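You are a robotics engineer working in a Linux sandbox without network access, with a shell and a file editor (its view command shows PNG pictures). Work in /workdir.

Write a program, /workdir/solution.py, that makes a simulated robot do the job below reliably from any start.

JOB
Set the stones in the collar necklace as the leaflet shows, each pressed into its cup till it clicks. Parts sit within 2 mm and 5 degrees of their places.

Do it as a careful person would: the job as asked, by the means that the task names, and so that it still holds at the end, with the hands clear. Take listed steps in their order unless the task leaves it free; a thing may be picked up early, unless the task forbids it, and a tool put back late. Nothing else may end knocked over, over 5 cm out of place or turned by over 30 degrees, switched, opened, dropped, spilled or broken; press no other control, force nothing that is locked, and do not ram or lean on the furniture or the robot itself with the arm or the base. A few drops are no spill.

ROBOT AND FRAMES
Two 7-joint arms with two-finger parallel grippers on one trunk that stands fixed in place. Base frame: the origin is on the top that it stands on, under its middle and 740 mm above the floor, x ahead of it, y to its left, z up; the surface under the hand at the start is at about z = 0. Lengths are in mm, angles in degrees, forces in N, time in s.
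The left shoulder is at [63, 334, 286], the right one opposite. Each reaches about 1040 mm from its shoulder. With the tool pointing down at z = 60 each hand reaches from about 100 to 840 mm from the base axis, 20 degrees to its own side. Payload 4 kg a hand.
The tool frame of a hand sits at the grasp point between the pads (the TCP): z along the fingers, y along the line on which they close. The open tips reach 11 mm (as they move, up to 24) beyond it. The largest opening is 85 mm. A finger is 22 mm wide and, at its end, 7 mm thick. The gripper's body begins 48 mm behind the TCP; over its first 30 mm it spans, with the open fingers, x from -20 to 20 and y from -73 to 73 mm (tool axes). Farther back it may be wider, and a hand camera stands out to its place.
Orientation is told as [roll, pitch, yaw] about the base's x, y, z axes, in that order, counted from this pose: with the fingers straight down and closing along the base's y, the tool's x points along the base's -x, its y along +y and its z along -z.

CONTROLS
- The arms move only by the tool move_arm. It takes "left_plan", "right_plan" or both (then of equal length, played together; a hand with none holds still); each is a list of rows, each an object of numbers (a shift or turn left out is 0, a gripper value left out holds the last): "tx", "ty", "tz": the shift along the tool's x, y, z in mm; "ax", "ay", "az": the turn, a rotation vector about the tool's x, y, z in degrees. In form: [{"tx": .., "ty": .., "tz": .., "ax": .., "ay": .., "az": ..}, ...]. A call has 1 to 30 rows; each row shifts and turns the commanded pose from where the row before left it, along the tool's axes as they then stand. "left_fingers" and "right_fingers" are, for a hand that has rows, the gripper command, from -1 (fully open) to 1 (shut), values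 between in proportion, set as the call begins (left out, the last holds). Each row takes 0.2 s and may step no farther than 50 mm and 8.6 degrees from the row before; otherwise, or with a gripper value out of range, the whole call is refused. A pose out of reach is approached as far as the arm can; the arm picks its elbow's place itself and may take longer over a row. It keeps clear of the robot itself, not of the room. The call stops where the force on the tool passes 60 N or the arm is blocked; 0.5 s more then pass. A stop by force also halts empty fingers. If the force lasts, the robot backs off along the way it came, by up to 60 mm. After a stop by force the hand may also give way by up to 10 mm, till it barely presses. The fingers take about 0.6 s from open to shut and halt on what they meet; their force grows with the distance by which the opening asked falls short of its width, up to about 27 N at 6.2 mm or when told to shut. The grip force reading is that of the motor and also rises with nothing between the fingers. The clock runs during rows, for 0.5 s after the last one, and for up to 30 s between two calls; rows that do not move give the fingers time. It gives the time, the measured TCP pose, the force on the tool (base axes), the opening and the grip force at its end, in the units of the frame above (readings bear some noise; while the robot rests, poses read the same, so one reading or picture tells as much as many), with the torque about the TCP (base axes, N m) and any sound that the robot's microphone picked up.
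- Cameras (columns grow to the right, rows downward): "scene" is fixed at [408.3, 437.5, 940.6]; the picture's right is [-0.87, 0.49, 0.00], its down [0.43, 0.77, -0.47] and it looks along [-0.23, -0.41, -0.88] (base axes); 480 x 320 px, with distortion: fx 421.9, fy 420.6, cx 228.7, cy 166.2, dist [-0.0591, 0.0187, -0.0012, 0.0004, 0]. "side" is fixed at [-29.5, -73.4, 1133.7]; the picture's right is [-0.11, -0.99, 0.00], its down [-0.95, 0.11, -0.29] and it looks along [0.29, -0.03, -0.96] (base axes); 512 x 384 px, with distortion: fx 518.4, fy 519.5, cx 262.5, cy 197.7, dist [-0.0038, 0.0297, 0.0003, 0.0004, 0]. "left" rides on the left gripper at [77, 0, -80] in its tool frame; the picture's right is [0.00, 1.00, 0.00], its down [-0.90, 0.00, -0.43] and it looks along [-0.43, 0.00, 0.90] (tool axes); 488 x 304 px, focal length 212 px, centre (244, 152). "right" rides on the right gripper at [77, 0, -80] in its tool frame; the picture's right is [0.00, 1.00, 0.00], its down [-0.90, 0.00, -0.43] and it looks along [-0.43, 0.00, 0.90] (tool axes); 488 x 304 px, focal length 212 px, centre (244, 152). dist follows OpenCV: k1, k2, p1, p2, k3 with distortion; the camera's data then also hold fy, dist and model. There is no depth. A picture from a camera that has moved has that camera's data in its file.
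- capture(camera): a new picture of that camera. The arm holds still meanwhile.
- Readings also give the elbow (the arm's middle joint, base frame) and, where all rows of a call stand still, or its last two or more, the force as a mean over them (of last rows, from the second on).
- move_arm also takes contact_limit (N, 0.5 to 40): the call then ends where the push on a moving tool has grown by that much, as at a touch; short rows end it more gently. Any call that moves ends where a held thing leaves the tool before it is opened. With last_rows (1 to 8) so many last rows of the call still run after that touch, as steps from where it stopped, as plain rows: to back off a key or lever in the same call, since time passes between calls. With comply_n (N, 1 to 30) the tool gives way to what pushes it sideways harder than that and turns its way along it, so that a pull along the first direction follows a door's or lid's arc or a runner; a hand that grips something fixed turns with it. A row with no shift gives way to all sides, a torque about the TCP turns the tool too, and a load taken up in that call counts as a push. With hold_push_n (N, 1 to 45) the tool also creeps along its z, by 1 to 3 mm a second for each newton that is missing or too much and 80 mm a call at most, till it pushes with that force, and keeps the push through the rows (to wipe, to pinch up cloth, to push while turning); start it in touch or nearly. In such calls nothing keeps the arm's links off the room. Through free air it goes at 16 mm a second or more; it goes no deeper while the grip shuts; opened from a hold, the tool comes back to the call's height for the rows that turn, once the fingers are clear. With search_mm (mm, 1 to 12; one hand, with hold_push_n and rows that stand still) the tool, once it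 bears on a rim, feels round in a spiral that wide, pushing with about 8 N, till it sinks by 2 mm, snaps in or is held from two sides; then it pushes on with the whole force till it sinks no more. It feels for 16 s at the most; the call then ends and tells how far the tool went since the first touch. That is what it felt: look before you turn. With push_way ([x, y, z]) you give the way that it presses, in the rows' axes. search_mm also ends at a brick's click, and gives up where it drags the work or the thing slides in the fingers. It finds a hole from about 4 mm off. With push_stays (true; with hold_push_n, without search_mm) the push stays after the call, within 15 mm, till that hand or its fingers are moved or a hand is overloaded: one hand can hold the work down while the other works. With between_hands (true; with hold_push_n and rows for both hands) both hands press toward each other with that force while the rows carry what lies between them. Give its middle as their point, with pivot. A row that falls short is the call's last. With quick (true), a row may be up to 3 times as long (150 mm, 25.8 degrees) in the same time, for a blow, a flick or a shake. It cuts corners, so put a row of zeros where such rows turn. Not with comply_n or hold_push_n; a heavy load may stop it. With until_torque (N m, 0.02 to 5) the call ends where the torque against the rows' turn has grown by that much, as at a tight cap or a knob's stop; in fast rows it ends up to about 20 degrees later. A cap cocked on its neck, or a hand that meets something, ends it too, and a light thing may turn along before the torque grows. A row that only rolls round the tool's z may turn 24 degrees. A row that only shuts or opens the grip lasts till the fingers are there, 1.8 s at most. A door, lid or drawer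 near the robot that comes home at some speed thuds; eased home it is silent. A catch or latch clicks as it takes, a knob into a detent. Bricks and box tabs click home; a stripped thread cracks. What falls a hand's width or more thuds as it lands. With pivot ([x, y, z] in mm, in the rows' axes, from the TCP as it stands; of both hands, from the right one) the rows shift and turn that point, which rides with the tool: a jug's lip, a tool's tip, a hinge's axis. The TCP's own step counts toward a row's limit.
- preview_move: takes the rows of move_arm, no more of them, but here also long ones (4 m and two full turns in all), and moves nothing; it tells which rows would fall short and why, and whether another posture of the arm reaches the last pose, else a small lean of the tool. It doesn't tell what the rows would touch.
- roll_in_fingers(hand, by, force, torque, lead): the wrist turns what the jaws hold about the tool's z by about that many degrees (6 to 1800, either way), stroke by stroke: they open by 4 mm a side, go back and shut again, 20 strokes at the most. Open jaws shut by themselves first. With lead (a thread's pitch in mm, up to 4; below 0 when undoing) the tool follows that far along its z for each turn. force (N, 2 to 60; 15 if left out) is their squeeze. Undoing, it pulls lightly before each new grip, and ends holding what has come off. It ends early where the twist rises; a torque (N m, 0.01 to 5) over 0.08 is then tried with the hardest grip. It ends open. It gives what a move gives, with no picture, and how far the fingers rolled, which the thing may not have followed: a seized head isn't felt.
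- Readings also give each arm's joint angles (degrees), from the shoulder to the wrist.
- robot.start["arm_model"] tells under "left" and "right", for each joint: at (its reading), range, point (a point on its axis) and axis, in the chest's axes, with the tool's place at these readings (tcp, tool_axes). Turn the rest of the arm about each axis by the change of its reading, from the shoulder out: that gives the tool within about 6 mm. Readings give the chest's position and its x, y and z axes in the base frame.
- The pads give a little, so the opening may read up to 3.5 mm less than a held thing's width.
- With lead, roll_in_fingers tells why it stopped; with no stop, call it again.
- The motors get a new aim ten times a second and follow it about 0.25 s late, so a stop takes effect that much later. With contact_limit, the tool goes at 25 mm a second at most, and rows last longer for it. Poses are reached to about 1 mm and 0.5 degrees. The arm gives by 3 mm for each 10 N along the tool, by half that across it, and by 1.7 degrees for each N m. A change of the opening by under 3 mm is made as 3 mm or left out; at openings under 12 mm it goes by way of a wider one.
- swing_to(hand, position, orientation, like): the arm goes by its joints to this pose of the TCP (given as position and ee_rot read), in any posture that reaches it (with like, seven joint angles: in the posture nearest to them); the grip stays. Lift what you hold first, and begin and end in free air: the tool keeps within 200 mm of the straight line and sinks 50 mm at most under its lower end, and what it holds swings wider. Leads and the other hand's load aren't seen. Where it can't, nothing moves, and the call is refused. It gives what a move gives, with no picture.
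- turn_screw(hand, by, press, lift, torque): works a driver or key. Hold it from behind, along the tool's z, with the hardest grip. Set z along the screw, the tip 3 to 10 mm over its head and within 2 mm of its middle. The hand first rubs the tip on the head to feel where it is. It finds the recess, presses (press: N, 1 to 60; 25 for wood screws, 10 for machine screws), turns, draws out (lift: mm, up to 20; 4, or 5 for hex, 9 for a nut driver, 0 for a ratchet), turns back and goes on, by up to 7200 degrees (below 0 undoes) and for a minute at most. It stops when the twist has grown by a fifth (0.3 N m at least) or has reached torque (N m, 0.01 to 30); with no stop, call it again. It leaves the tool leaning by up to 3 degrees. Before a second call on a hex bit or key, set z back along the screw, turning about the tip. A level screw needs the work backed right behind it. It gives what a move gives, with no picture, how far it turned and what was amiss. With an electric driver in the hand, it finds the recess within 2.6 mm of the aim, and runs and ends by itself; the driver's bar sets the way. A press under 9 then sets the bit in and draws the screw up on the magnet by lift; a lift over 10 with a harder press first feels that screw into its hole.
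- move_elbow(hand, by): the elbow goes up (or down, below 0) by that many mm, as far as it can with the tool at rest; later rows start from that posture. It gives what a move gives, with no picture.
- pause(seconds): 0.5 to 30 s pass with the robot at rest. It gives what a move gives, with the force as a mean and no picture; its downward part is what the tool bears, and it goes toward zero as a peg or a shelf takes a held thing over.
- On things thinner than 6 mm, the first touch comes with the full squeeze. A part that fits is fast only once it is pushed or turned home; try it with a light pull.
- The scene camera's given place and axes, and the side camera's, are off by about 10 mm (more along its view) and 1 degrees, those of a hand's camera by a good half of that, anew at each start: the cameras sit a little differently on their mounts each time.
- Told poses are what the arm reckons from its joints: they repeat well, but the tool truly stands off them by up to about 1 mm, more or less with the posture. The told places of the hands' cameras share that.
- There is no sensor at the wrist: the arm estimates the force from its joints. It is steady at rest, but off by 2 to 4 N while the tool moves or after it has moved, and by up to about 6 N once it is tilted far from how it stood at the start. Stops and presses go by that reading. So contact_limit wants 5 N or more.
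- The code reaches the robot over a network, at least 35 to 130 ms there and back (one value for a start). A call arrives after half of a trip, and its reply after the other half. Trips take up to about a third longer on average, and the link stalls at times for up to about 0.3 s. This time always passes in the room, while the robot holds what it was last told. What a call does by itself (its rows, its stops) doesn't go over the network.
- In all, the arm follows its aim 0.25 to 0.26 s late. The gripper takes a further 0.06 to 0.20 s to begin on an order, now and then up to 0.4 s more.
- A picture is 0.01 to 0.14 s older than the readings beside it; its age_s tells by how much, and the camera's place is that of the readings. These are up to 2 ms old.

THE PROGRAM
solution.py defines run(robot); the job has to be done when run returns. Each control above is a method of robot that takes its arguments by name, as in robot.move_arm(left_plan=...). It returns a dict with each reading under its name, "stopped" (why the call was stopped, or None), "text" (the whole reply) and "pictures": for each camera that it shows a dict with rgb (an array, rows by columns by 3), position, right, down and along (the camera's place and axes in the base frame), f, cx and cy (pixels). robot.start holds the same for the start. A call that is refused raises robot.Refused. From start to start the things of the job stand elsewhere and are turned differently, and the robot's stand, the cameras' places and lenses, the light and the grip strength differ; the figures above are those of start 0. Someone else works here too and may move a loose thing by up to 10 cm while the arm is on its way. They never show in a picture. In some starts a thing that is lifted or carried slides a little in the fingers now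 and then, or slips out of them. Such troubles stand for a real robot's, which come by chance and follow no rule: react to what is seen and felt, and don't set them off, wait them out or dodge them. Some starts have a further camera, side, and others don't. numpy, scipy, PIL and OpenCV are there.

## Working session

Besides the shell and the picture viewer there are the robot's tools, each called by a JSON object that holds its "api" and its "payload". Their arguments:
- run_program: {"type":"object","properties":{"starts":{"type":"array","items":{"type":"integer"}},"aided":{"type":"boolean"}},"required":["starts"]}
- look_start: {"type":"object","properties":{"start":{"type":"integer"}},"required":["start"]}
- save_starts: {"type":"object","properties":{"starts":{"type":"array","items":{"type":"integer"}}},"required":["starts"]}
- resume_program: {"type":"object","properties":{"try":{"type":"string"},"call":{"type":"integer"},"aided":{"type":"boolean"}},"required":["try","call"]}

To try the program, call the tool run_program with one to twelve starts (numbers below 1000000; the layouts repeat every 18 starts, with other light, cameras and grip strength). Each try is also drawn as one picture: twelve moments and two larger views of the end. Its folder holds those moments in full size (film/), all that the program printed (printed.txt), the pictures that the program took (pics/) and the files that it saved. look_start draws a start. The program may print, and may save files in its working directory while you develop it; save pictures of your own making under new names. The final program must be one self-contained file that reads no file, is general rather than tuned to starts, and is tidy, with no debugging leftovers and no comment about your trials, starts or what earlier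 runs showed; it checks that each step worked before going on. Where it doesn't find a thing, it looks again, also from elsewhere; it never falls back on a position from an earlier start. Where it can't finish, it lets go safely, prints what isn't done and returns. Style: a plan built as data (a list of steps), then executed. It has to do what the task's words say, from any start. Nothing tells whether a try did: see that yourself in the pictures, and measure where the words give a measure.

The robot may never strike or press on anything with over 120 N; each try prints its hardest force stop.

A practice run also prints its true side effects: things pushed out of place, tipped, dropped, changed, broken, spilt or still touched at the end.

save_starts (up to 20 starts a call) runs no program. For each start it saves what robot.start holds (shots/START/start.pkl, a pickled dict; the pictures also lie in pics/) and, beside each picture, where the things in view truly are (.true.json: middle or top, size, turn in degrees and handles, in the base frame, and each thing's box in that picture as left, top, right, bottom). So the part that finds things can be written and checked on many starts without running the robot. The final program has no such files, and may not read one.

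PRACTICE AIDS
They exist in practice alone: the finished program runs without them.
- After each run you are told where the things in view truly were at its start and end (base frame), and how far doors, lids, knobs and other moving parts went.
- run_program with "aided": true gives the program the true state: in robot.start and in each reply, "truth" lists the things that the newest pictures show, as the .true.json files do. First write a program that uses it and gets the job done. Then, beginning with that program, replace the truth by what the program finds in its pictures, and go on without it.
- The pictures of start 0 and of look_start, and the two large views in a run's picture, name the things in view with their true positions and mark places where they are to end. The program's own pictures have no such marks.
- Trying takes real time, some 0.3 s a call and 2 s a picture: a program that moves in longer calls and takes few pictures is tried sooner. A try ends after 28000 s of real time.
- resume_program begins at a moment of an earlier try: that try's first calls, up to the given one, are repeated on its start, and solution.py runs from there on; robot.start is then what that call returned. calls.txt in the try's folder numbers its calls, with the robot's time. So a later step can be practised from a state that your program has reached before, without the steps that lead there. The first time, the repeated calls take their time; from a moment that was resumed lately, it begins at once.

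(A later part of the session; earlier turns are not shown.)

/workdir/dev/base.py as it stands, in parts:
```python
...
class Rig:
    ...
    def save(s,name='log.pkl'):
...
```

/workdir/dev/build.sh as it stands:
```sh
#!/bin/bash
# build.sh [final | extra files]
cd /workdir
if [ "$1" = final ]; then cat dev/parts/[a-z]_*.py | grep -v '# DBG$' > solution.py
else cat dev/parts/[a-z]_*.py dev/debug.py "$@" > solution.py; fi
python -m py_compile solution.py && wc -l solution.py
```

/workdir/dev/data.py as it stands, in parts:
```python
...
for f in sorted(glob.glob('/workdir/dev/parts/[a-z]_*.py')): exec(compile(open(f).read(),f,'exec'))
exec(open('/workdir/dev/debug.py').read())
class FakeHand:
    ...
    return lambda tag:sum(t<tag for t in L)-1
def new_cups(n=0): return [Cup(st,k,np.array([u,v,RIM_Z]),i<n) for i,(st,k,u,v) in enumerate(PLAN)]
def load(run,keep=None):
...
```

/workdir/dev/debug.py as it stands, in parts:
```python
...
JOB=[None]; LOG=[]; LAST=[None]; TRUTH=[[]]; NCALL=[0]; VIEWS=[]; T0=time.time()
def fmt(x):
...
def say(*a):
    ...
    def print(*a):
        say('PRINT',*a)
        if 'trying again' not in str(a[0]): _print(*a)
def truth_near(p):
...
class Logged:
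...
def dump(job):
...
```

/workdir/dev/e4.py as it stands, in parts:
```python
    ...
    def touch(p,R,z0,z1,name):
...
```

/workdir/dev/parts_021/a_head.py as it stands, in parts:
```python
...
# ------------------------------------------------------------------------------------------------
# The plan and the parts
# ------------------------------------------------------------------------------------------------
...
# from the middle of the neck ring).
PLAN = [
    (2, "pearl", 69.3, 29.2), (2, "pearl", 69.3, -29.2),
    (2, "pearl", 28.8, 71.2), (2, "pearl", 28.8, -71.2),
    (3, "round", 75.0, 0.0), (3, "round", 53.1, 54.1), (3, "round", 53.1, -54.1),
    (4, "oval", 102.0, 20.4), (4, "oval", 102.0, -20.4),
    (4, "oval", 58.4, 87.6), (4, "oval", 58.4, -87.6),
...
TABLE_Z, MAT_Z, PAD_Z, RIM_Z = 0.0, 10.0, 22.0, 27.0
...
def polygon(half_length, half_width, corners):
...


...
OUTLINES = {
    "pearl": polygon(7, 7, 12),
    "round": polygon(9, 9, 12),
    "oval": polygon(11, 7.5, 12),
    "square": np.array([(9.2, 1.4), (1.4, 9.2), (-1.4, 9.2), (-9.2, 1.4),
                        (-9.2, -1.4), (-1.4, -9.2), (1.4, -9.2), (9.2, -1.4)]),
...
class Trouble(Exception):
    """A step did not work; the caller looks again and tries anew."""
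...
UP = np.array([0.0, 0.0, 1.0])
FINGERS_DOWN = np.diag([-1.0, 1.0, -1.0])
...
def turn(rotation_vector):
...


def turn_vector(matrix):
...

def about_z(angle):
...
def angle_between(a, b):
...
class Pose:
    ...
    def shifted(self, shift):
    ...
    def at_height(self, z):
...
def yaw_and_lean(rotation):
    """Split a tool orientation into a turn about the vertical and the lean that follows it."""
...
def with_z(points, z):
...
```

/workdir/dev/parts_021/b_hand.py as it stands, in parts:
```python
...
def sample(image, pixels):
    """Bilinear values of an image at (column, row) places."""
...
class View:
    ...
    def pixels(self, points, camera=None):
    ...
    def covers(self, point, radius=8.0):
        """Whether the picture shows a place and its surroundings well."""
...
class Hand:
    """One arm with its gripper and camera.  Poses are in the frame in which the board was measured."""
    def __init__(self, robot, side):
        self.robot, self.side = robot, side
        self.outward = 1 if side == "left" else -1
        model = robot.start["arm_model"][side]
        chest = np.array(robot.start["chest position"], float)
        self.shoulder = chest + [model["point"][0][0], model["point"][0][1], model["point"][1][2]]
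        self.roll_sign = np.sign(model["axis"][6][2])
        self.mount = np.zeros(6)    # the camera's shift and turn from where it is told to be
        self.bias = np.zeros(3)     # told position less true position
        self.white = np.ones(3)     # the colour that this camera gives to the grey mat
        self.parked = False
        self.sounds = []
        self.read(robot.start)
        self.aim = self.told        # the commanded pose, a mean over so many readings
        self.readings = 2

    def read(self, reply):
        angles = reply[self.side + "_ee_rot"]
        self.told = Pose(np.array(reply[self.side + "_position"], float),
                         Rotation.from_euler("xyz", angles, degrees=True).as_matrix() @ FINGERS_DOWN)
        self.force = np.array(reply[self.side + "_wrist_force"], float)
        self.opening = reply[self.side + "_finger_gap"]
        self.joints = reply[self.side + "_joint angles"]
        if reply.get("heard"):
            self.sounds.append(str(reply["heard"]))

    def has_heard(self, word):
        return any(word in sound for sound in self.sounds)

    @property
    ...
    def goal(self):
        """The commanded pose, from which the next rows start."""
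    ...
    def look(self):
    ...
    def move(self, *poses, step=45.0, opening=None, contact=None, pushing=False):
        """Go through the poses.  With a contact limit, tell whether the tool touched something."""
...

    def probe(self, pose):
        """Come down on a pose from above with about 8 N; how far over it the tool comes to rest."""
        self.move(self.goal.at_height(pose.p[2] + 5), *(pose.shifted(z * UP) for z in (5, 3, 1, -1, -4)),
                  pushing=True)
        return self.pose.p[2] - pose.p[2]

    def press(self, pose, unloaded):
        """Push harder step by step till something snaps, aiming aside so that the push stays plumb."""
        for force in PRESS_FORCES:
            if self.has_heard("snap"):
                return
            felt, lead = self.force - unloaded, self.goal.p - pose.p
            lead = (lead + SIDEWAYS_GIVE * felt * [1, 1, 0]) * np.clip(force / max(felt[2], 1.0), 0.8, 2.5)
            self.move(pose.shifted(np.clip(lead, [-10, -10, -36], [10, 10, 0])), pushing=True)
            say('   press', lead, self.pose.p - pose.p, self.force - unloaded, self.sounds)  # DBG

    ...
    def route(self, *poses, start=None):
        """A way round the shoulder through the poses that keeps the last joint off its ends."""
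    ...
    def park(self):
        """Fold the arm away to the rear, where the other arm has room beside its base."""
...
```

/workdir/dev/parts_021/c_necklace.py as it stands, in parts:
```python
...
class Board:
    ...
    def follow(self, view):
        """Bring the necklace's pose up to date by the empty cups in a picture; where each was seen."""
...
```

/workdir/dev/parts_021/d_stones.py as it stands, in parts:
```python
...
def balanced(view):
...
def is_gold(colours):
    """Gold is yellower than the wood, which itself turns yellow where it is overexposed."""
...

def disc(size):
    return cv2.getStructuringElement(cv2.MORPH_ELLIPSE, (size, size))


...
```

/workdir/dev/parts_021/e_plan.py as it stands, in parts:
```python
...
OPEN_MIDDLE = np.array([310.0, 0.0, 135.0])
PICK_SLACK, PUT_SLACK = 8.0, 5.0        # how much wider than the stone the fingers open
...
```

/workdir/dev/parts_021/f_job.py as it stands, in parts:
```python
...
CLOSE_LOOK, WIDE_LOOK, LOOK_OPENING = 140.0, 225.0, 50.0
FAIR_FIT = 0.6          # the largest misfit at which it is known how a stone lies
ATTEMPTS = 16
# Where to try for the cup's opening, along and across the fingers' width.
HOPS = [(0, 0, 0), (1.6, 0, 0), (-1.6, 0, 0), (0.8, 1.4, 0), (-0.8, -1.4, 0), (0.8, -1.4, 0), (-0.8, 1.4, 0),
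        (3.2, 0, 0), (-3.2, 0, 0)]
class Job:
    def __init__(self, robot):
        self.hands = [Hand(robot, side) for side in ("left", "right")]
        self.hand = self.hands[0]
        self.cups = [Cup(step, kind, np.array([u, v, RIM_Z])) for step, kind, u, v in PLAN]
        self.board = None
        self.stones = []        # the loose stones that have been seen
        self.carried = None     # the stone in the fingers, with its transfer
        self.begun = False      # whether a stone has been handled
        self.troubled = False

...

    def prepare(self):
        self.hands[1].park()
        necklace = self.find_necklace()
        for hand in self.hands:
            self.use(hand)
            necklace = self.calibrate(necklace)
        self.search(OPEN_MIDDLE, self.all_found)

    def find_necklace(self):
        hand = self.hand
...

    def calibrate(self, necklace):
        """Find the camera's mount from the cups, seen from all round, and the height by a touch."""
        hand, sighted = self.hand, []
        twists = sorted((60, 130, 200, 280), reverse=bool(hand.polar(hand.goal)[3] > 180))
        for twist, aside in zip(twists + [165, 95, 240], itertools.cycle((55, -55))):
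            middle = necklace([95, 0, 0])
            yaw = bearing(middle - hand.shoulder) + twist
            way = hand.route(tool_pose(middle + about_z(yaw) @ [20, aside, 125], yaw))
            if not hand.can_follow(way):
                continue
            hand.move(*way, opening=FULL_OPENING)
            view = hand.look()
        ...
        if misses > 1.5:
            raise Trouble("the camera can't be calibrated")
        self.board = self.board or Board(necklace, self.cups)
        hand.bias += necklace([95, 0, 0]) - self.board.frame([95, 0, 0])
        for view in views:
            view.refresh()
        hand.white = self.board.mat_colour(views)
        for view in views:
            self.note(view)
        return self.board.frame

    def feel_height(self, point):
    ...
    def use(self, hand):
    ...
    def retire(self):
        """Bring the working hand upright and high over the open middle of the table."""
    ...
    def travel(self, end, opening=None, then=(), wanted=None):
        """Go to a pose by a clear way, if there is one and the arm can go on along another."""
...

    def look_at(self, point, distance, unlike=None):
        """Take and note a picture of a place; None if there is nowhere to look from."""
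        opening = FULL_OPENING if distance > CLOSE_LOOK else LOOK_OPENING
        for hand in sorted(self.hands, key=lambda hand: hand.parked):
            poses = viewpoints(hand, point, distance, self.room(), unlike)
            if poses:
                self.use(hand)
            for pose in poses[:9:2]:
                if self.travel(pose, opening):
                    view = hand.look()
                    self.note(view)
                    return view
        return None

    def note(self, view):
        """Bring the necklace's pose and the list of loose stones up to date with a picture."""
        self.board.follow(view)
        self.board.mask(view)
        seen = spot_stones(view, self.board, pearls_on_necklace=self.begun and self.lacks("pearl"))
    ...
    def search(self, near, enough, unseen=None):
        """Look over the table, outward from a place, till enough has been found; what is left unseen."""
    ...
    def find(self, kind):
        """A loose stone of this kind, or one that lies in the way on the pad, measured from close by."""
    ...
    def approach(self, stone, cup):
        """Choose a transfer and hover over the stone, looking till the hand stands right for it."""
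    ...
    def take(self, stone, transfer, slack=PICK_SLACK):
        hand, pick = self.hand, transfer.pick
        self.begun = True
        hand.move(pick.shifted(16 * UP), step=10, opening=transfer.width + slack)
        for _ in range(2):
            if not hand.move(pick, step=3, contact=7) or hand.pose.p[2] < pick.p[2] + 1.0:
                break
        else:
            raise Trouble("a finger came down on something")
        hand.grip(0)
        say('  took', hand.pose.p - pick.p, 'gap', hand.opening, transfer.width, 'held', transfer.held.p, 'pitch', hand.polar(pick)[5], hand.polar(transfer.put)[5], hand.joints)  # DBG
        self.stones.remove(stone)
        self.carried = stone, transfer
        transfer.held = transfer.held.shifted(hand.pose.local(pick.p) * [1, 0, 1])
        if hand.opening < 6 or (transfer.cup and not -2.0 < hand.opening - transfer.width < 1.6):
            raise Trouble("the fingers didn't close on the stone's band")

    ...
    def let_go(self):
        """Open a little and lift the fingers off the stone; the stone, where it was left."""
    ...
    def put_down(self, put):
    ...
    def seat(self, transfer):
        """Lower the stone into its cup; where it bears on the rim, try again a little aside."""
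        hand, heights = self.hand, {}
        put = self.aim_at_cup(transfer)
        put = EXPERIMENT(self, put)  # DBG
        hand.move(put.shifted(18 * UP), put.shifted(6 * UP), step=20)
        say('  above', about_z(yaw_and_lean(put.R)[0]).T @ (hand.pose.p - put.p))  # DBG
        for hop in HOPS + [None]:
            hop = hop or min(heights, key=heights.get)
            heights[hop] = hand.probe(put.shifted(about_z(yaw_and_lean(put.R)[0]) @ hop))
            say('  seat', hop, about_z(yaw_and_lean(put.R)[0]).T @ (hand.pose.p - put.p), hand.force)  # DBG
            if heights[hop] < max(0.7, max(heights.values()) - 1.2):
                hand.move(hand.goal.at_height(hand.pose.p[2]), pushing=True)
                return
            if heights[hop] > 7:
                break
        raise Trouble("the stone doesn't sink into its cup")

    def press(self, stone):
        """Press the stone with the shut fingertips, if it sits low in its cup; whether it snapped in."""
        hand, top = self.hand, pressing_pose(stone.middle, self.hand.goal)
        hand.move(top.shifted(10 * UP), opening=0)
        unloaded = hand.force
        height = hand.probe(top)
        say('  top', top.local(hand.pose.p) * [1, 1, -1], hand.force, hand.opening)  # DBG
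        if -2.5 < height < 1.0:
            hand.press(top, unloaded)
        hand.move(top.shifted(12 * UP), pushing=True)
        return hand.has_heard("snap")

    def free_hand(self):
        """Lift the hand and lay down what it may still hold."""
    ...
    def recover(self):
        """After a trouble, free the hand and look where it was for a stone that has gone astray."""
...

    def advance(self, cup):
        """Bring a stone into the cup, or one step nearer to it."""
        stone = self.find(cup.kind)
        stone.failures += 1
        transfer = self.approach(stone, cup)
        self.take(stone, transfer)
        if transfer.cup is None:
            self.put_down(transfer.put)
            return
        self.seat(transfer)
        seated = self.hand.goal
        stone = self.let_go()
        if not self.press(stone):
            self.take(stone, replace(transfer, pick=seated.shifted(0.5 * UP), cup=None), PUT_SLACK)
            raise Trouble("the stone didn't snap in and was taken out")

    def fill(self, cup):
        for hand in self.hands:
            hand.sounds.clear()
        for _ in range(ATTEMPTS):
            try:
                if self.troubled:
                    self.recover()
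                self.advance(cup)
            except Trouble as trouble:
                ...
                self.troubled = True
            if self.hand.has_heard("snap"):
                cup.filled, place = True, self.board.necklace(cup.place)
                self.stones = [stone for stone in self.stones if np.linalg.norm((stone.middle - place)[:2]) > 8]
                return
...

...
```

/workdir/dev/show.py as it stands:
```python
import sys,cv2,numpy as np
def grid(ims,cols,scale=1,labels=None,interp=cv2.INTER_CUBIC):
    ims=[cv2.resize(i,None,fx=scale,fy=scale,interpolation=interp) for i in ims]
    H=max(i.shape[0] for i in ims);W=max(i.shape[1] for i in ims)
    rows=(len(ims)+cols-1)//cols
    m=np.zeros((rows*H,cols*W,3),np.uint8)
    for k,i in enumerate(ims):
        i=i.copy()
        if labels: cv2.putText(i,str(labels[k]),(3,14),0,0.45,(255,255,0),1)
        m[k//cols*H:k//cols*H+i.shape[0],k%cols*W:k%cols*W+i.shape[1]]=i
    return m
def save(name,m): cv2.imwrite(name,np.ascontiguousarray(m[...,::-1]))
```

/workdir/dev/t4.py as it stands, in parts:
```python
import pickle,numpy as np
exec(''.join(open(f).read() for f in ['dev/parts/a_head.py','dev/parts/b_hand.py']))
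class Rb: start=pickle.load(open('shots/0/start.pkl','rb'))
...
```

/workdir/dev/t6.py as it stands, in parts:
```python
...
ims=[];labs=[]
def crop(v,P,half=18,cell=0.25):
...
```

```bash
cd /workdir/dev; cat > t17.py <<'E'
# share of gold at the middle of filled and of empty cups
from t6 import *
import os
ims.clear(); labs.clear()
runs=[os.path.basename(r) for r in sorted(glob.glob('../runs/02[01]_*')) if os.path.exists(r+'/log.pkl')]
runs=runs[int(sys.argv[1])::int(sys.argv[2])]; rec=[]
for r in runs:
    for v in load(r,lambda e:e['tag']>60 and 'held' not in e and e.get('necklace')):
        b=v.board; col=balanced(v); T=[np.array(t['centre'],float) for t in v.truth if 'stone' in t['name']]
        for c in b.cups:
            P=b.necklace(c.place)
            if v.covers(P,10):
                pts=b.necklace(with_z(np.vstack([polygon(2,2,6),polygon(4,4,12)])+c.place[:2],RIM_Z+2))
                s=sample(col,v.pixels(pts)); full=any(np.linalg.norm((t-P)[:2])<4 for t in T)
                rec.append((r,v.tag,c.kind,c.filled,full,is_gold(s).mean(),np.linalg.norm(P-v.camera.p),angle_between(v.camera.p-P,UP),crop(v,P,18,0.4)))
pickle.dump(rec,open(f'fill{sys.argv[1]}.pkl','wb'))
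E
(python t17.py 0 2 & python t17.py 1 2; wait); cat > t17s.py <<'E'
from t6 import *
rec=pickle.load(open('fill0.pkl','rb'))+pickle.load(open('fill1.pkl','rb'))
for k in OUTLINES:
    for fl in (True,False):
        a=[r[5] for r in rec if r[2]==k and r[3]==fl and r[4]==fl]
        if a: print(k,fl,len(a),np.percentile(a,[0,1,5,25,50,75,95,99,100]))
bad=sorted([r for r in rec if r[3] and r[4]],key=lambda r:-r[5])[:24]+sorted([r for r in rec if not r[3] and not r[4]],key=lambda r:r[5])[:24]
save('a.png',grid([np.clip(r[-1]*1.2,0,255).astype('u1') for r in bad],12,1.1,[f'{r[5]:.1f} {r[6]:.0f} {r[7]:.0f}' for r in bad]))
E
python t17s.py
```

```text
pearl True 112 [0.   0.   0.   0.   0.   0.   0.06 0.06 0.06]
pearl False 23 [0.61 0.68 0.95 1.   1.   1.   1.   1.   1.  ]
round True 50 [0. 0. 0. 0. 0. 0. 0. 0. 0.]
round False 37 [0.   0.1  0.54 1.   1.   1.   1.   1.   1.  ]
oval True 78 [0.   0.   0.   0.   0.   0.   0.11 0.17 0.17]
oval False 75 [0.   0.   0.97 1.   1.   1.   1.   1.   1.  ]
square True 32 [0. 0. 0. 0. 0. 0. 0. 0. 0.]
square False 46 [0.   0.   0.04 1.   1.   1.   1.   1.   1.  ]
hexagon False 23 [0.   0.22 1.   1.   1.   1.   1.   1.   1.  ]
teardrop True 1 [0. 0. 0. 0. 0. 0. 0. 0. 0.]
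teardrop False 35 [1. 1. 1. 1. 1. 1. 1. 1. 1.]
```

View /workdir/dev/a.png

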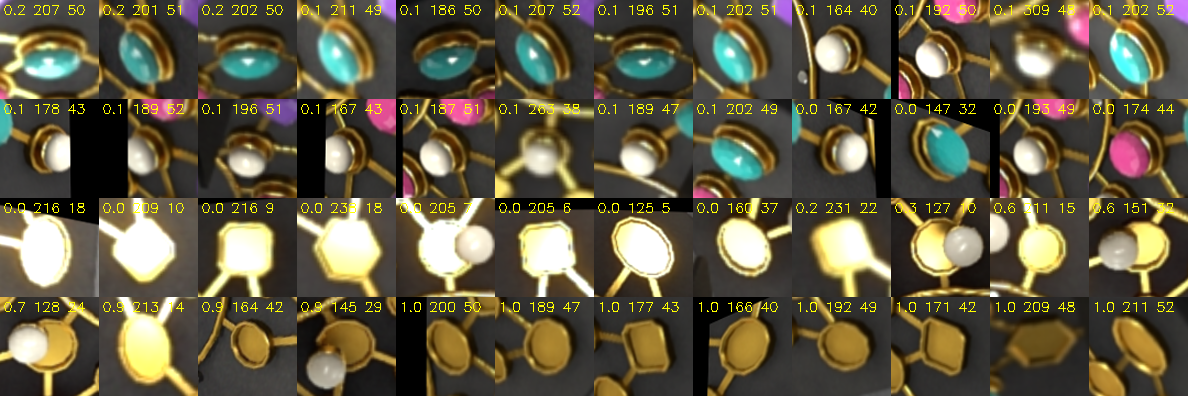

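```bash
cd /workdir/dev; python - <<'E'
from data import *
for v in load('021_start48',lambda e:e['tag'] in (211,214)): print(v.tag,repr(v.told_tool.p),repr(turn_vector(v.told_tool.R@FINGERS_DOWN)),v.e['joints'])
E
sed -n 203,212p ../runs/021_start48/calls.txt; cat e4.py | head -30
```

```text
211 array([ 185.9, -358.1,   66. ]) array([-11.74,  11.8 ,  89.14]) [80.8, 55.8, 5.8, 64.2, -11.0, 45.9, 18.8]
214 array([ 185.4, -425.8,   74.4]) array([-13.34,  16.88,  74.72]) [76.5, 63.3, -1.2, 47.3, -10.1, 51.9, 32.6]
203 265.8 s move_arm
204 266.8 s move_arm
205 267.6 s move_arm
206 267.8 s preview_move
207 270.1 s move_arm
208 270.9 s move_arm
209 271.1 s preview_move
210 272.0 s move_arm
211 272.1 s capture
212 272.4 s preview_move
def run(robot):
  g=Rig(robot)
  try:
    h='left'
    def find(n,y): return min([t for t in g.last['truth'] if t['name'].startswith(n)],key=lambda t:abs(t['centre'][1]-y))
    def touch(p,R,z0,z1,name):
        g.go(h,([*p,z0+30],R),([*p,z0],R),show=False)
        g.go(h,([*p,z1],R),step=1,contact_limit=5,show=False); g.tell(h,name)
        g.go(h,([*p,z0+30],R),show=False)
    def cup(u,v): return [351.55-u+.0014*v,-117.93-v-.0014*u]
    g.go(h,([380,0,200],ori(0,0,90)),fingers=1,show=False)
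    touch([380,80],ori(0,0,90),40,28,'mat')
    for t in (30,45): 
        touch([380,80],ori(0,-t,0)@Rot.from_euler('z',0,degrees=True).as_matrix() if 0 else ori(0,t,45),48,20,f'mat tilt {t}')
    g.go(h,([380,0,120],ori(0,0,90)),show=False)
    touch(cup(0,0),ori(0,0,90),52,38,'pad')
    touch(cup(102,20.4),ori(0,0,90),58,42,'rim')
    touch(cup(171,22),ori(0,0,90),60,42,'pin')
    touch(cup(0,62),ori(0,0,90),60,42,'ring')
    for n,y,uv in (('pearl',86,(69.33,-29.2)),('hex',145,(131,0))):
        t=find(n,y); c=np.array(t['centre'])
        yaw=(t['yaw']+90+15-30)%30+30 if n=='pearl' else (t['yaw']+90-30)%60+30
        R=ori(0,0,yaw)
        g.go(h,([c[0],c[1],100],R),fingers=0.3,show=False)
        for tip in (11,10,9,8,7,5,3.5):
            c=np.array(find(n,c[1])['centre'])
            g.grip(h,30,False); g.go(h,([c[0],c[1],10+24.3+tip],R),step=20,show=False); g.grip(h,0,False); g.tell(h,f'{n} tip {tip}'); print(find(n,c[1]))
        p=cup(*uv); R2=ori(0,0,45 if n=='pearl' else 60)
        g.go(h,([c[0],c[1],85],R),([*p,85],R2),show=False); g.snap(h,'hover')
        g.go(h,([*p,58],R2),step=10); g.snap(h,'low')
```

```bash
cd /workdir/dev; cat > x2.py <<'E'

def run(robot):
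    h=Hand(robot,'left')
    end=Pose(np.array([185.9,-358.1,66.0]),turn([-11.74,11.8,89.14])@FINGERS_DOWN)
    way=h.route(h.goal.at_height(88),end.at_height(88),end)
    _print(len(way),h.told.p,h.joints)
    for pose in way:
        rows=h.rows([pose]); rep=robot.move_arm(left_plan=[r for r,_ in rows]); h.read(rep); h.aim=rows[-1][1]
        _print(fmt(pose.p),fmt(h.told.p-pose.p),h.joints,rep['left_elbow'],fmt(h.force),rep['stopped'],rep['clock'])
    rep=robot.capture(camera='scene')
    cv2.imwrite('blocked.png',rep['pictures']['scene']['rgb'][...,::-1])
E
cd /workdir; dev/build.sh dev/x2.py
```

```text
1749 solution.py
```

{"api": "resume_program", "payload": {"try": "021_start48", "call": 206, "aided": true}}

```text
start 48: the program ran to its end; ended at 275 s after 10 calls; force stops 0; side effects: none; picture: runs/022_start48/film.png
truly, at the start (base frame, mm): pearl stone middle [196.0, 274.0, 6.0], turned -10.0 degrees; round stone middle [183.0, -325.0, 16.0], turned -119.0 degrees; pearl stone middle [245.0, 276.0, 6.0], turned 121.0 degrees; round stone middle [117.0, -233.0, 6.0], turned 0.0 degrees; pearl stone middle [260.0, 129.0, 16.0], turned 52.0 degrees; round stone middle [183.0, -429.0, 16.0], turned -31.0 degrees; pearl stone middle [143.0, 291.0, 6.0], turned -58.0 degrees; oval stone middle [220.0, 29.0, 16.0], turned 51.0 degrees; square stone middle [186.0, 230.0, 16.0], turned 103.0 degrees; oval stone middle [237.0, -377.0, 16.0], turned -124.0 degrees; oval stone middle [237.0, -429.0, 16.0], turned -131.0 degrees; square stone middle [121.0, 69.0, 6.0], turned 106.0 degrees; oval stone middle [183.0, -377.0, 16.0], turned -145.0 degrees; hexagon stone middle [112.0, 21.0, 6.0], turned -143.0 degrees; teardrop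 stone middle [238.0, -273.0, 16.0], turned -88.0 degrees; necklace leaflet middle [563.0, -99.0, 133.0], turned -93.0 degrees
truly, at the end (base frame, mm): pearl stone middle [323.0, -190.0, 30.0], turned -56.0 degrees; round stone middle [298.0, -173.0, 30.0], turned -152.0 degrees; pearl stone middle [282.0, -90.0, 30.0], turned 90.0 degrees; round stone middle [276.0, -119.0, 30.0], turned -89.0 degrees; pearl stone middle [282.0, -148.0, 30.0], turned 37.0 degrees; round stone middle [183.0, -429.0, 16.0], turned -31.0 degrees; pearl stone middle [323.0, -48.0, 30.0], turned -89.0 degrees; oval stone middle [220.0, 29.0, 16.0], turned 51.0 degrees; square stone middle [186.0, 230.0, 16.0], turned 103.0 degrees; oval stone middle [237.0, -377.0, 16.0], turned -124.0 degrees; oval stone middle [237.0, -429.0, 16.0], turned -131.0 degrees; square stone middle [121.0, 69.0, 6.0], turned 106.0 degrees; oval stone middle [183.0, -377.0, 16.0], turned -145.0 degrees; hexagon stone middle [112.0, 21.0, 6.0], turned -143.0 degrees; teardrop stone middle [238.0, -273.0, 16.0], turned -88.0 degrees; collar necklace middle [293.0, -119.0, 25.0], turned -90.0 degrees
9 [ 297.2 -174.    72.1] [75.3, 47.6, 19.2, 81.3, -17.7, 53.8, -6.1]
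[297.2 -174.0 88.0] [0.40 0.50 0.30] [75.4, 46.3, 19.5, 80.6, -17.0, 55.9, -6.5] [142.9, 36.0, 574.8] [-1.70 -0.10 -0.10] None 268.6
[286.4 -201.2 88.0] [-0.08 0.05 0.50] [77.5, 47.3, 19.2, 78.3, -16.8, 55.0, -3.1] [133.1, 27.9, 569.9] [-1.00 -0.10 1.90] None 269.3
[273.9 -228.2 88.0] [-0.67 0.57 -0.20] [78.6, 48.1, 17.5, 76.3, -15.3, 53.3, 0.0] [128.2, 23.1, 565.1] [0.80 0.30 1.70] None 270.1
[259.7 -255.0 88.0] [-0.16 0.46 0.30] [79.5, 49.2, 15.7, 73.7, -14.3, 52.4, 2.8] [124.0, 16.8, 560.2] [-0.70 1.20 1.20] None 270.9
[243.7 -281.4 88.0] [-0.65 0.14 0.90] [80.3, 50.3, 13.7, 71.2, -13.2, 51.5, 6.1] [119.8, 11.1, 554.0] [-1.70 1.10 1.30] None 271.8
[226.1 -307.5 88.0] [0.35 -0.18 1.00] [80.6, 51.4, 11.4, 68.6, -12.3, 50.3, 10.2] [118.9, 6.1, 546.8] [0.70 1.00 1.80] None 272.6
[206.9 -333.1 88.0] [0.64 -0.20 1.00] [81.0, 52.8, 9.1, 65.8, -11.3, 49.6, 14.3] [118.2, -1.1, 538.8] [-0.60 1.10 1.30] None 273.4
[185.9 -358.1 88.0] [0.40 0.40 0.70] [81.7, 54.3, 7.9, 62.9, -12.6, 49.2, 19.6] [114.9, -8.1, 531.1] [-1.00 1.20 -0.50] None 274.2
[185.9 -358.1 66.0] [-0.30 0.70 0.60] [81.5, 55.7, 7.3, 64.3, -12.8, 46.1, 20.0] [116.9, -14.0, 522.0] [0.60 1.10 1.10] None 275.1
```

```bash
cd /workdir/dev; python - <<'E'
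import re
def sub(f,a,b):
    s=open(f).read(); assert s.count(a)==1,(f,a,s.count(a)); open(f,'w').write(s.replace(a,b))
H='parts/b_hand.py'; N='parts/c_necklace.py'; S='parts/d_stones.py'; J='parts/f_job.py'
sub(H,'''        self.sounds = []
''','''        self.snapped = False        # a stone was heard to snap in, and not to pop out since
''')
sub(H,'''        if reply.get("heard"):
            self.sounds.append(str(reply["heard"]))

    def has_heard(self, word):
        return any(word in sound for sound in self.sounds)
''','''        heard = str(reply.get("heard"))
        if "snap" in heard or "pop" in heard:
            self.snapped = heard.rfind("snap") > heard.rfind("pop")
''')
sub(H,'''            if self.has_heard("snap"):
''','''            if self.snapped:
''')
sub(H,"self.force - unloaded, self.sounds)","self.force - unloaded, self.snapped)")
sub(H,'''    def probe(self, pose):
''','''    def make_up(self, point):
        """Aim beyond a point that friction in the joints leaves the tool short of; by how much."""
        lead = np.zeros(3)
        for _ in range(2):
            short = point - self.pose.p
            if np.linalg.norm(short) > 1.2:
                lead += np.clip(short, -4, 4)
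                self.move(Pose(point + lead, self.goal.R), pushing=True)
                say('   made up', short, point - self.pose.p)  # DBG
        return lead

    def probe(self, pose):
''')
sub(J,'''        hand.move(pick.shifted(16 * UP), step=10, opening=transfer.width + slack)
        for _ in range(2):
            if not hand.move(pick, step=3, contact=7) or hand.pose.p[2] < pick.p[2] + 1.0:
                break
''','''        hand.move(pick.shifted(16 * UP), step=10, opening=transfer.width + slack)
        lead = hand.make_up(pick.p + 16 * UP)
        for _ in range(2):
            if not hand.move(pick.shifted(lead), step=3, contact=7) or hand.pose.p[2] < pick.p[2] + 1.0:
                break
''')
sub(J,'''        say('  above', about_z(yaw_and_lean(put.R)[0]).T @ (hand.pose.p - put.p))  # DBG
        for hop in HOPS + [None]:
            hop = hop or min(heights, key=heights.get)
            heights[hop] = hand.probe(put.shifted(about_z(yaw_and_lean(put.R)[0]) @ hop))
            say('  seat', hop, about_z(yaw_and_lean(put.R)[0]).T @ (hand.pose.p - put.p), hand.force)  # DBG
            if heights[hop] < max(0.7, max(heights.values()) - 1.2):
''','''        lead = hand.make_up(put.p + 6 * UP) * [1, 1, 0]
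        say('  above', about_z(yaw_and_lean(put.R)[0]).T @ (hand.pose.p - put.p))  # DBG
        for hop in HOPS + [None]:
            hop = hop or min(heights, key=heights.get)
            heights[hop] = hand.probe(put.shifted(lead + about_z(yaw_and_lean(put.R)[0]) @ hop))
            say('  seat', hop, about_z(yaw_and_lean(put.R)[0]).T @ (hand.pose.p - put.p), hand.force)  # DBG
            if hand.snapped or heights[hop] < max(0.7, max(heights.values()) - 1.2):
''')
sub(J,'''        return hand.has_heard("snap")
''','''        return hand.snapped
''')
sub(J,'''            hand.sounds.clear()
''','''            hand.snapped = False
''')
sub(J,'''            if self.hand.has_heard("snap"):
''','''            if self.hand.snapped:
''')
E
grep -n "def fill" -A22 parts/f_job.py
```

```text
397:    def fill(self, cup):
398-        for hand in self.hands:
399-            hand.snapped = False
400-        for _ in range(ATTEMPTS):
401-            try:
402-                if self.troubled:
403-                    self.recover()
404-                self.advance(cup)
405-            except Trouble as trouble:
406-                print(f"Step {cup.step}, {cup.kind}: {trouble}; trying again.")
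407-                self.troubled = True
408-            if self.hand.snapped:
409-                cup.filled, place = True, self.board.necklace(cup.place)
410-                self.stones = [stone for stone in self.stones if np.linalg.norm((stone.middle - place)[:2]) > 8]
411-                return
412-        raise Trouble(f"a {cup.kind} stone couldn't be set")
413-
414-    def finish(self):
415-        """Leave nothing in the fingers, and the hand clear of the work."""
416-        for _ in range(3):
417-            try:
418-                self.free_hand()
419-                if self.board is not None:
```

```bash
cd /workdir/dev; python - <<'E'
import re
def sub(f,a,b):
    s=open(f).read(); assert s.count(a)==1,(f,a,s.count(a)); open(f,'w').write(s.replace(a,b))
A='parts/a_head.py';H='parts/b_hand.py'; N='parts/c_necklace.py'; S='parts/d_stones.py'; J='parts/f_job.py'
sub(A,'''# The plan and the parts''','''# The leaflet and the parts''')
sub(A,'''PLAN = [''','''LEAFLET = [''')
sub(J,'''for step, kind, u, v in PLAN]''','''for step, kind, u, v in LEAFLET]''')
sub(J,'''ATTEMPTS = 16
''','''ATTEMPTS = 12
''')
sub(J,'''    def prepare(self):
        self.hands[1].park()
        necklace = self.find_necklace()
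        for hand in self.hands:
            self.use(hand)
            necklace = self.calibrate(necklace)
        self.search(OPEN_MIDDLE, self.all_found)

''','')
sub(J,'''    def calibrate(self, necklace):
        """Find the camera's mount from the cups, seen from all round, and the height by a touch."""
        hand, sighted = self.hand, []
''','''    def calibrate(self, hand):
        """Find the camera's mount from the cups, seen from all round, and the height by a touch."""
        self.use(hand)
        hand.mount, sighted = np.zeros(6), []
        necklace = self.board.frame if self.board else self.find_necklace()
''')
sub(J,'''            self.note(view)
        return self.board.frame
''','''            self.note(view)
''')
sub(J,'''    def look_at(self, point, distance, unlike=None):
        """Take and note a picture of a place; None if there is nowhere to look from."""
''','''    def view_of(self, point, distance, unlike=None):
        """Take a picture of a place; None if there is nowhere to look from."""
''')
sub(J,'''                if self.travel(pose, opening):
                    view = hand.look()
                    self.note(view)
                    return view
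        return None
''','''                if self.travel(pose, opening):
                    return hand.look()
        return None

    def look_at(self, point, distance, unlike=None):
        view = self.view_of(point, distance, unlike)
        if view is not None:
            self.note(view)
        return view
''')
s=open(J).read()
i=s.index('    def advance(self, cup):')
s=s[:i]+'''    # The steps of the plan

    def advance(self, cup):
        """Bring a stone into the cup, or one move nearer to it."""
        stone = self.find(cup.kind)
        stone.failures += 1
        transfer = self.approach(stone, cup)
        self.take(stone, transfer)
        if transfer.cup is None:
            self.put_down(transfer.put)
            return
        self.hand.snapped = False
        try:
            self.seat(transfer)
            seated = self.hand.goal
            stone = self.let_go()
            self.press(stone)
        finally:
            if self.hand.snapped:
                cup.filled, place = True, self.board.necklace(cup.place)
                self.stones = [other for other in self.stones if np.linalg.norm((other.middle - place)[:2]) > 8]
        if not cup.filled:
            self.take(stone, replace(transfer, pick=seated.shifted(0.5 * UP), cup=None), PUT_SLACK)
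            raise Trouble("the stone didn't snap in and was taken out")

    def fill(self, cup):
        for _ in range(5):
            if not cup.filled:
                self.advance(cup)
        if not cup.filled:
            raise Trouble("the stone doesn't come to lie ready for setting")

    def check(self, step):
        """Look over the necklace, and fill anew any cup up to this step whose bare floor shows."""
        cups = [cup for cup in self.cups if cup.step <= step]
        unseen = [cup for cup in cups if cup.step == step]
        for _ in range(2):
            view = unseen and self.view_of(self.board.necklace([cup.place for cup in unseen]).mean(axis=0), WIDE_LOOK)
            if view:
                self.board.follow(view)
                seen = [cup for cup in cups if view.covers(self.board.necklace(cup.place))]
                for cup in seen:
                    cup.filled = cup.filled and not is_bare(view, self.board.necklace, cup)
                unseen = [cup for cup in unseen if cup not in seen]
                say('  check', step, len(seen), len(unseen), [cup.filled for cup in seen])  # DBG
        for cup in cups:
            self.fill(cup)

    def plan(self):
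        """The steps of the job, as (name, action, arguments)."""
        steps = [("park the right arm", self.hands[1].park, ())]
        steps += [(f"calibrate the {hand.side} camera", self.calibrate, (hand,)) for hand in self.hands]
        steps += [("find the stones", self.search, (OPEN_MIDDLE, self.all_found))]
        for step, cups in itertools.groupby(self.cups, key=lambda cup: cup.step):
            steps += [(f"step {step}, set {cup.kind}", self.fill, (cup,)) for cup in cups]
            steps += [(f"step {step}, check", self.check, (step,))]
        return steps

    def carry_out(self, name, action, arguments):
        """Try a step till it has worked, clearing up after each trouble; tell whether it did."""
        say('CUP' if action == self.fill else 'STEP', name.split()[-1])  # DBG
        for _ in range(ATTEMPTS):
            try:
                if self.troubled:
                    self.recover()
                action(*arguments)
                return True
            except Trouble as trouble:
                print(f"Trouble at \\"{name}\\": {trouble}.")
                self.troubled = True
        return False

    def finish(self):
        """Leave nothing in the fingers, and the hand clear of the work."""
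        self.free_hand()
        if self.board is not None:
            self.retire()


def run(robot):
    robot = Logged(robot)  # DBG
    job = Job(robot)
    JOB[0] = job  # DBG
    steps = job.plan()
    while steps and job.carry_out(*steps[0]):
        steps.pop(0)
    job.troubled = False
    job.carry_out("clear the hand", job.finish, ())
    print("Not done: " + "; ".join(name for name, _, _ in steps) + "." if steps else "All stones are set.")
    dump(job)  # DBG
'''
open(J,'w').write(s)
sub(J,'''        """Press the stone with the shut fingertips, if it sits low in its cup; whether it snapped in."""
''','''        """Press the stone with the shut fingertips, if it sits low in its cup, till it snaps in."""
''')
sub(J,'''        return hand.snapped
''','')
sub(S,'''def disc(size):
''','''def is_bare(view, necklace, cup):
    """Whether a picture shows the gold floor of a cup, which a stone would hide."""
    middle = np.vstack([polygon(2, 2, 6), polygon(4, 4, 12)]) + cup.place[:2]
    return is_gold(sample(balanced(view), view.pixels(necklace(with_z(middle, RIM_Z + 2))))).mean() > 0.75


def disc(size):
''')
sub('debug.py',"if 'trying again' not in str(a[0])","if 'Trouble at' not in str(a[0])")
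sub('data.py',"enumerate(PLAN)","enumerate(LEAFLET)")
E
grep -n "PLAN" *.py parts/*.py | head; cd ..; dev/build.sh; sed -n '/def recover/,/The steps/p' dev/parts/f_job.py
```

```text
collect1.py:5:    cups=[Cup(st,k,np.array([u,v,RIM_Z])) for st,k,u,v in PLAN]
w5.py:6:        i=which(v.tag); _,k,u,w=PLAN[i]; place=np.array([u,w,RIM_Z])
w9.py:7:    for _,k,u,w in PLAN:
1780 solution.py
    def recover(self):
        """After a trouble, free the hand and look where it was for a stone that has gone astray."""
        carried, place = self.carried, with_z(self.hand.pose.p[:2], PAD_Z)
        self.free_hand()
        self.troubled = False
        if carried is not None:
            view = self.look_at(place, WIDE_LOOK)
            if not self.all_found():
                self.look_at(place, WIDE_LOOK, unlike=view)
            self.search(place, self.all_found)

    # The steps of the plan
```

```bash
cd /workdir/dev; python - <<'E'
def sub(f,a,b):
    s=open(f).read(); assert s.count(a)==1,(f,a,s.count(a)); open(f,'w').write(s.replace(a,b))
J='parts/f_job.py'
s=open(J).read(); i=s.index('        for _ in range(2):\n            view = unseen and'); j=s.index('        for cup in cups:\n            self.fill(cup)')
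s=s[:i]+'''        for _ in range(2):
            view = self.view_of(self.board.necklace([cup.place for cup in unseen]).mean(axis=0), WIDE_LOOK)
            if view is None:
                break
            self.board.follow(view)
            seen = [cup for cup in cups if view.covers(self.board.necklace(cup.place))]
            for cup in seen:
                cup.filled = cup.filled and not is_bare(view, self.board.necklace, cup)
            unseen = [cup for cup in unseen if cup not in seen]
            say('  check', step, len(seen), len(unseen), [cup.filled for cup in seen])  # DBG
            if not unseen:
                break
'''+s[j:]
open(J,'w').write(s)
sub(J,'''    dump(job)  # DBG
''','')
sub(J,'''            except Trouble as trouble:
                print(f"Trouble at''','''            except (Trouble, np.linalg.LinAlgError) as trouble:
                print(f"Trouble at''')
open('debug.py','a').write('''
_run=run
def run(robot):
    try: _run(robot)
    finally: dump(JOB[0])
''')
E
cd ..; dev/build.sh; tail -75 dev/parts/f_job.py
```

```text
1787 solution.py
        finally:
            if self.hand.snapped:
                cup.filled, place = True, self.board.necklace(cup.place)
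                self.stones = [other for other in self.stones if np.linalg.norm((other.middle - place)[:2]) > 8]
        if not cup.filled:
            self.take(stone, replace(transfer, pick=seated.shifted(0.5 * UP), cup=None), PUT_SLACK)
            raise Trouble("the stone didn't snap in and was taken out")

    def fill(self, cup):
        for _ in range(5):
            if not cup.filled:
                self.advance(cup)
        if not cup.filled:
            raise Trouble("the stone doesn't come to lie ready for setting")

    def check(self, step):
        """Look over the necklace, and fill anew any cup up to this step whose bare floor shows."""
        cups = [cup for cup in self.cups if cup.step <= step]
        unseen = [cup for cup in cups if cup.step == step]
        for _ in range(2):
            view = self.view_of(self.board.necklace([cup.place for cup in unseen]).mean(axis=0), WIDE_LOOK)
            if view is None:
                break
            self.board.follow(view)
            seen = [cup for cup in cups if view.covers(self.board.necklace(cup.place))]
            for cup in seen:
                cup.filled = cup.filled and not is_bare(view, self.board.necklace, cup)
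            unseen = [cup for cup in unseen if cup not in seen]
            say('  check', step, len(seen), len(unseen), [cup.filled for cup in seen])  # DBG
            if not unseen:
                break
        for cup in cups:
            self.fill(cup)

    def plan(self):
        """The steps of the job, as (name, action, arguments)."""
        steps = [("park the right arm", self.hands[1].park, ())]
        steps += [(f"calibrate the {hand.side} camera", self.calibrate, (hand,)) for hand in self.hands]
        steps += [("find the stones", self.search, (OPEN_MIDDLE, self.all_found))]
        for step, cups in itertools.groupby(self.cups, key=lambda cup: cup.step):
            steps += [(f"step {step}, set {cup.kind}", self.fill, (cup,)) for cup in cups]
            steps += [(f"step {step}, check", self.check, (step,))]
        return steps

    def carry_out(self, name, action, arguments):
        """Try a step till it has worked, clearing up after each trouble; tell whether it did."""
        say('CUP' if action == self.fill else 'STEP', name.split()[-1])  # DBG
        for _ in range(ATTEMPTS):
            try:
                if self.troubled:
                    self.recover()
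                action(*arguments)
                return True
            except (Trouble, np.linalg.LinAlgError) as trouble:
                print(f"Trouble at \"{name}\": {trouble}.")
                self.troubled = True
        return False

    def finish(self):
        """Leave nothing in the fingers, and the hand clear of the work."""
        self.free_hand()
        if self.board is not None:
            self.retire()


def run(robot):
    robot = Logged(robot)  # DBG
    job = Job(robot)
    JOB[0] = job  # DBG
    steps = job.plan()
    while steps and job.carry_out(*steps[0]):
        steps.pop(0)
    job.troubled = False
    job.carry_out("clear the hand", job.finish, ())
    print("Not done: " + "; ".join(name for name, _, _ in steps) + "." if steps else "All stones are set.")
```

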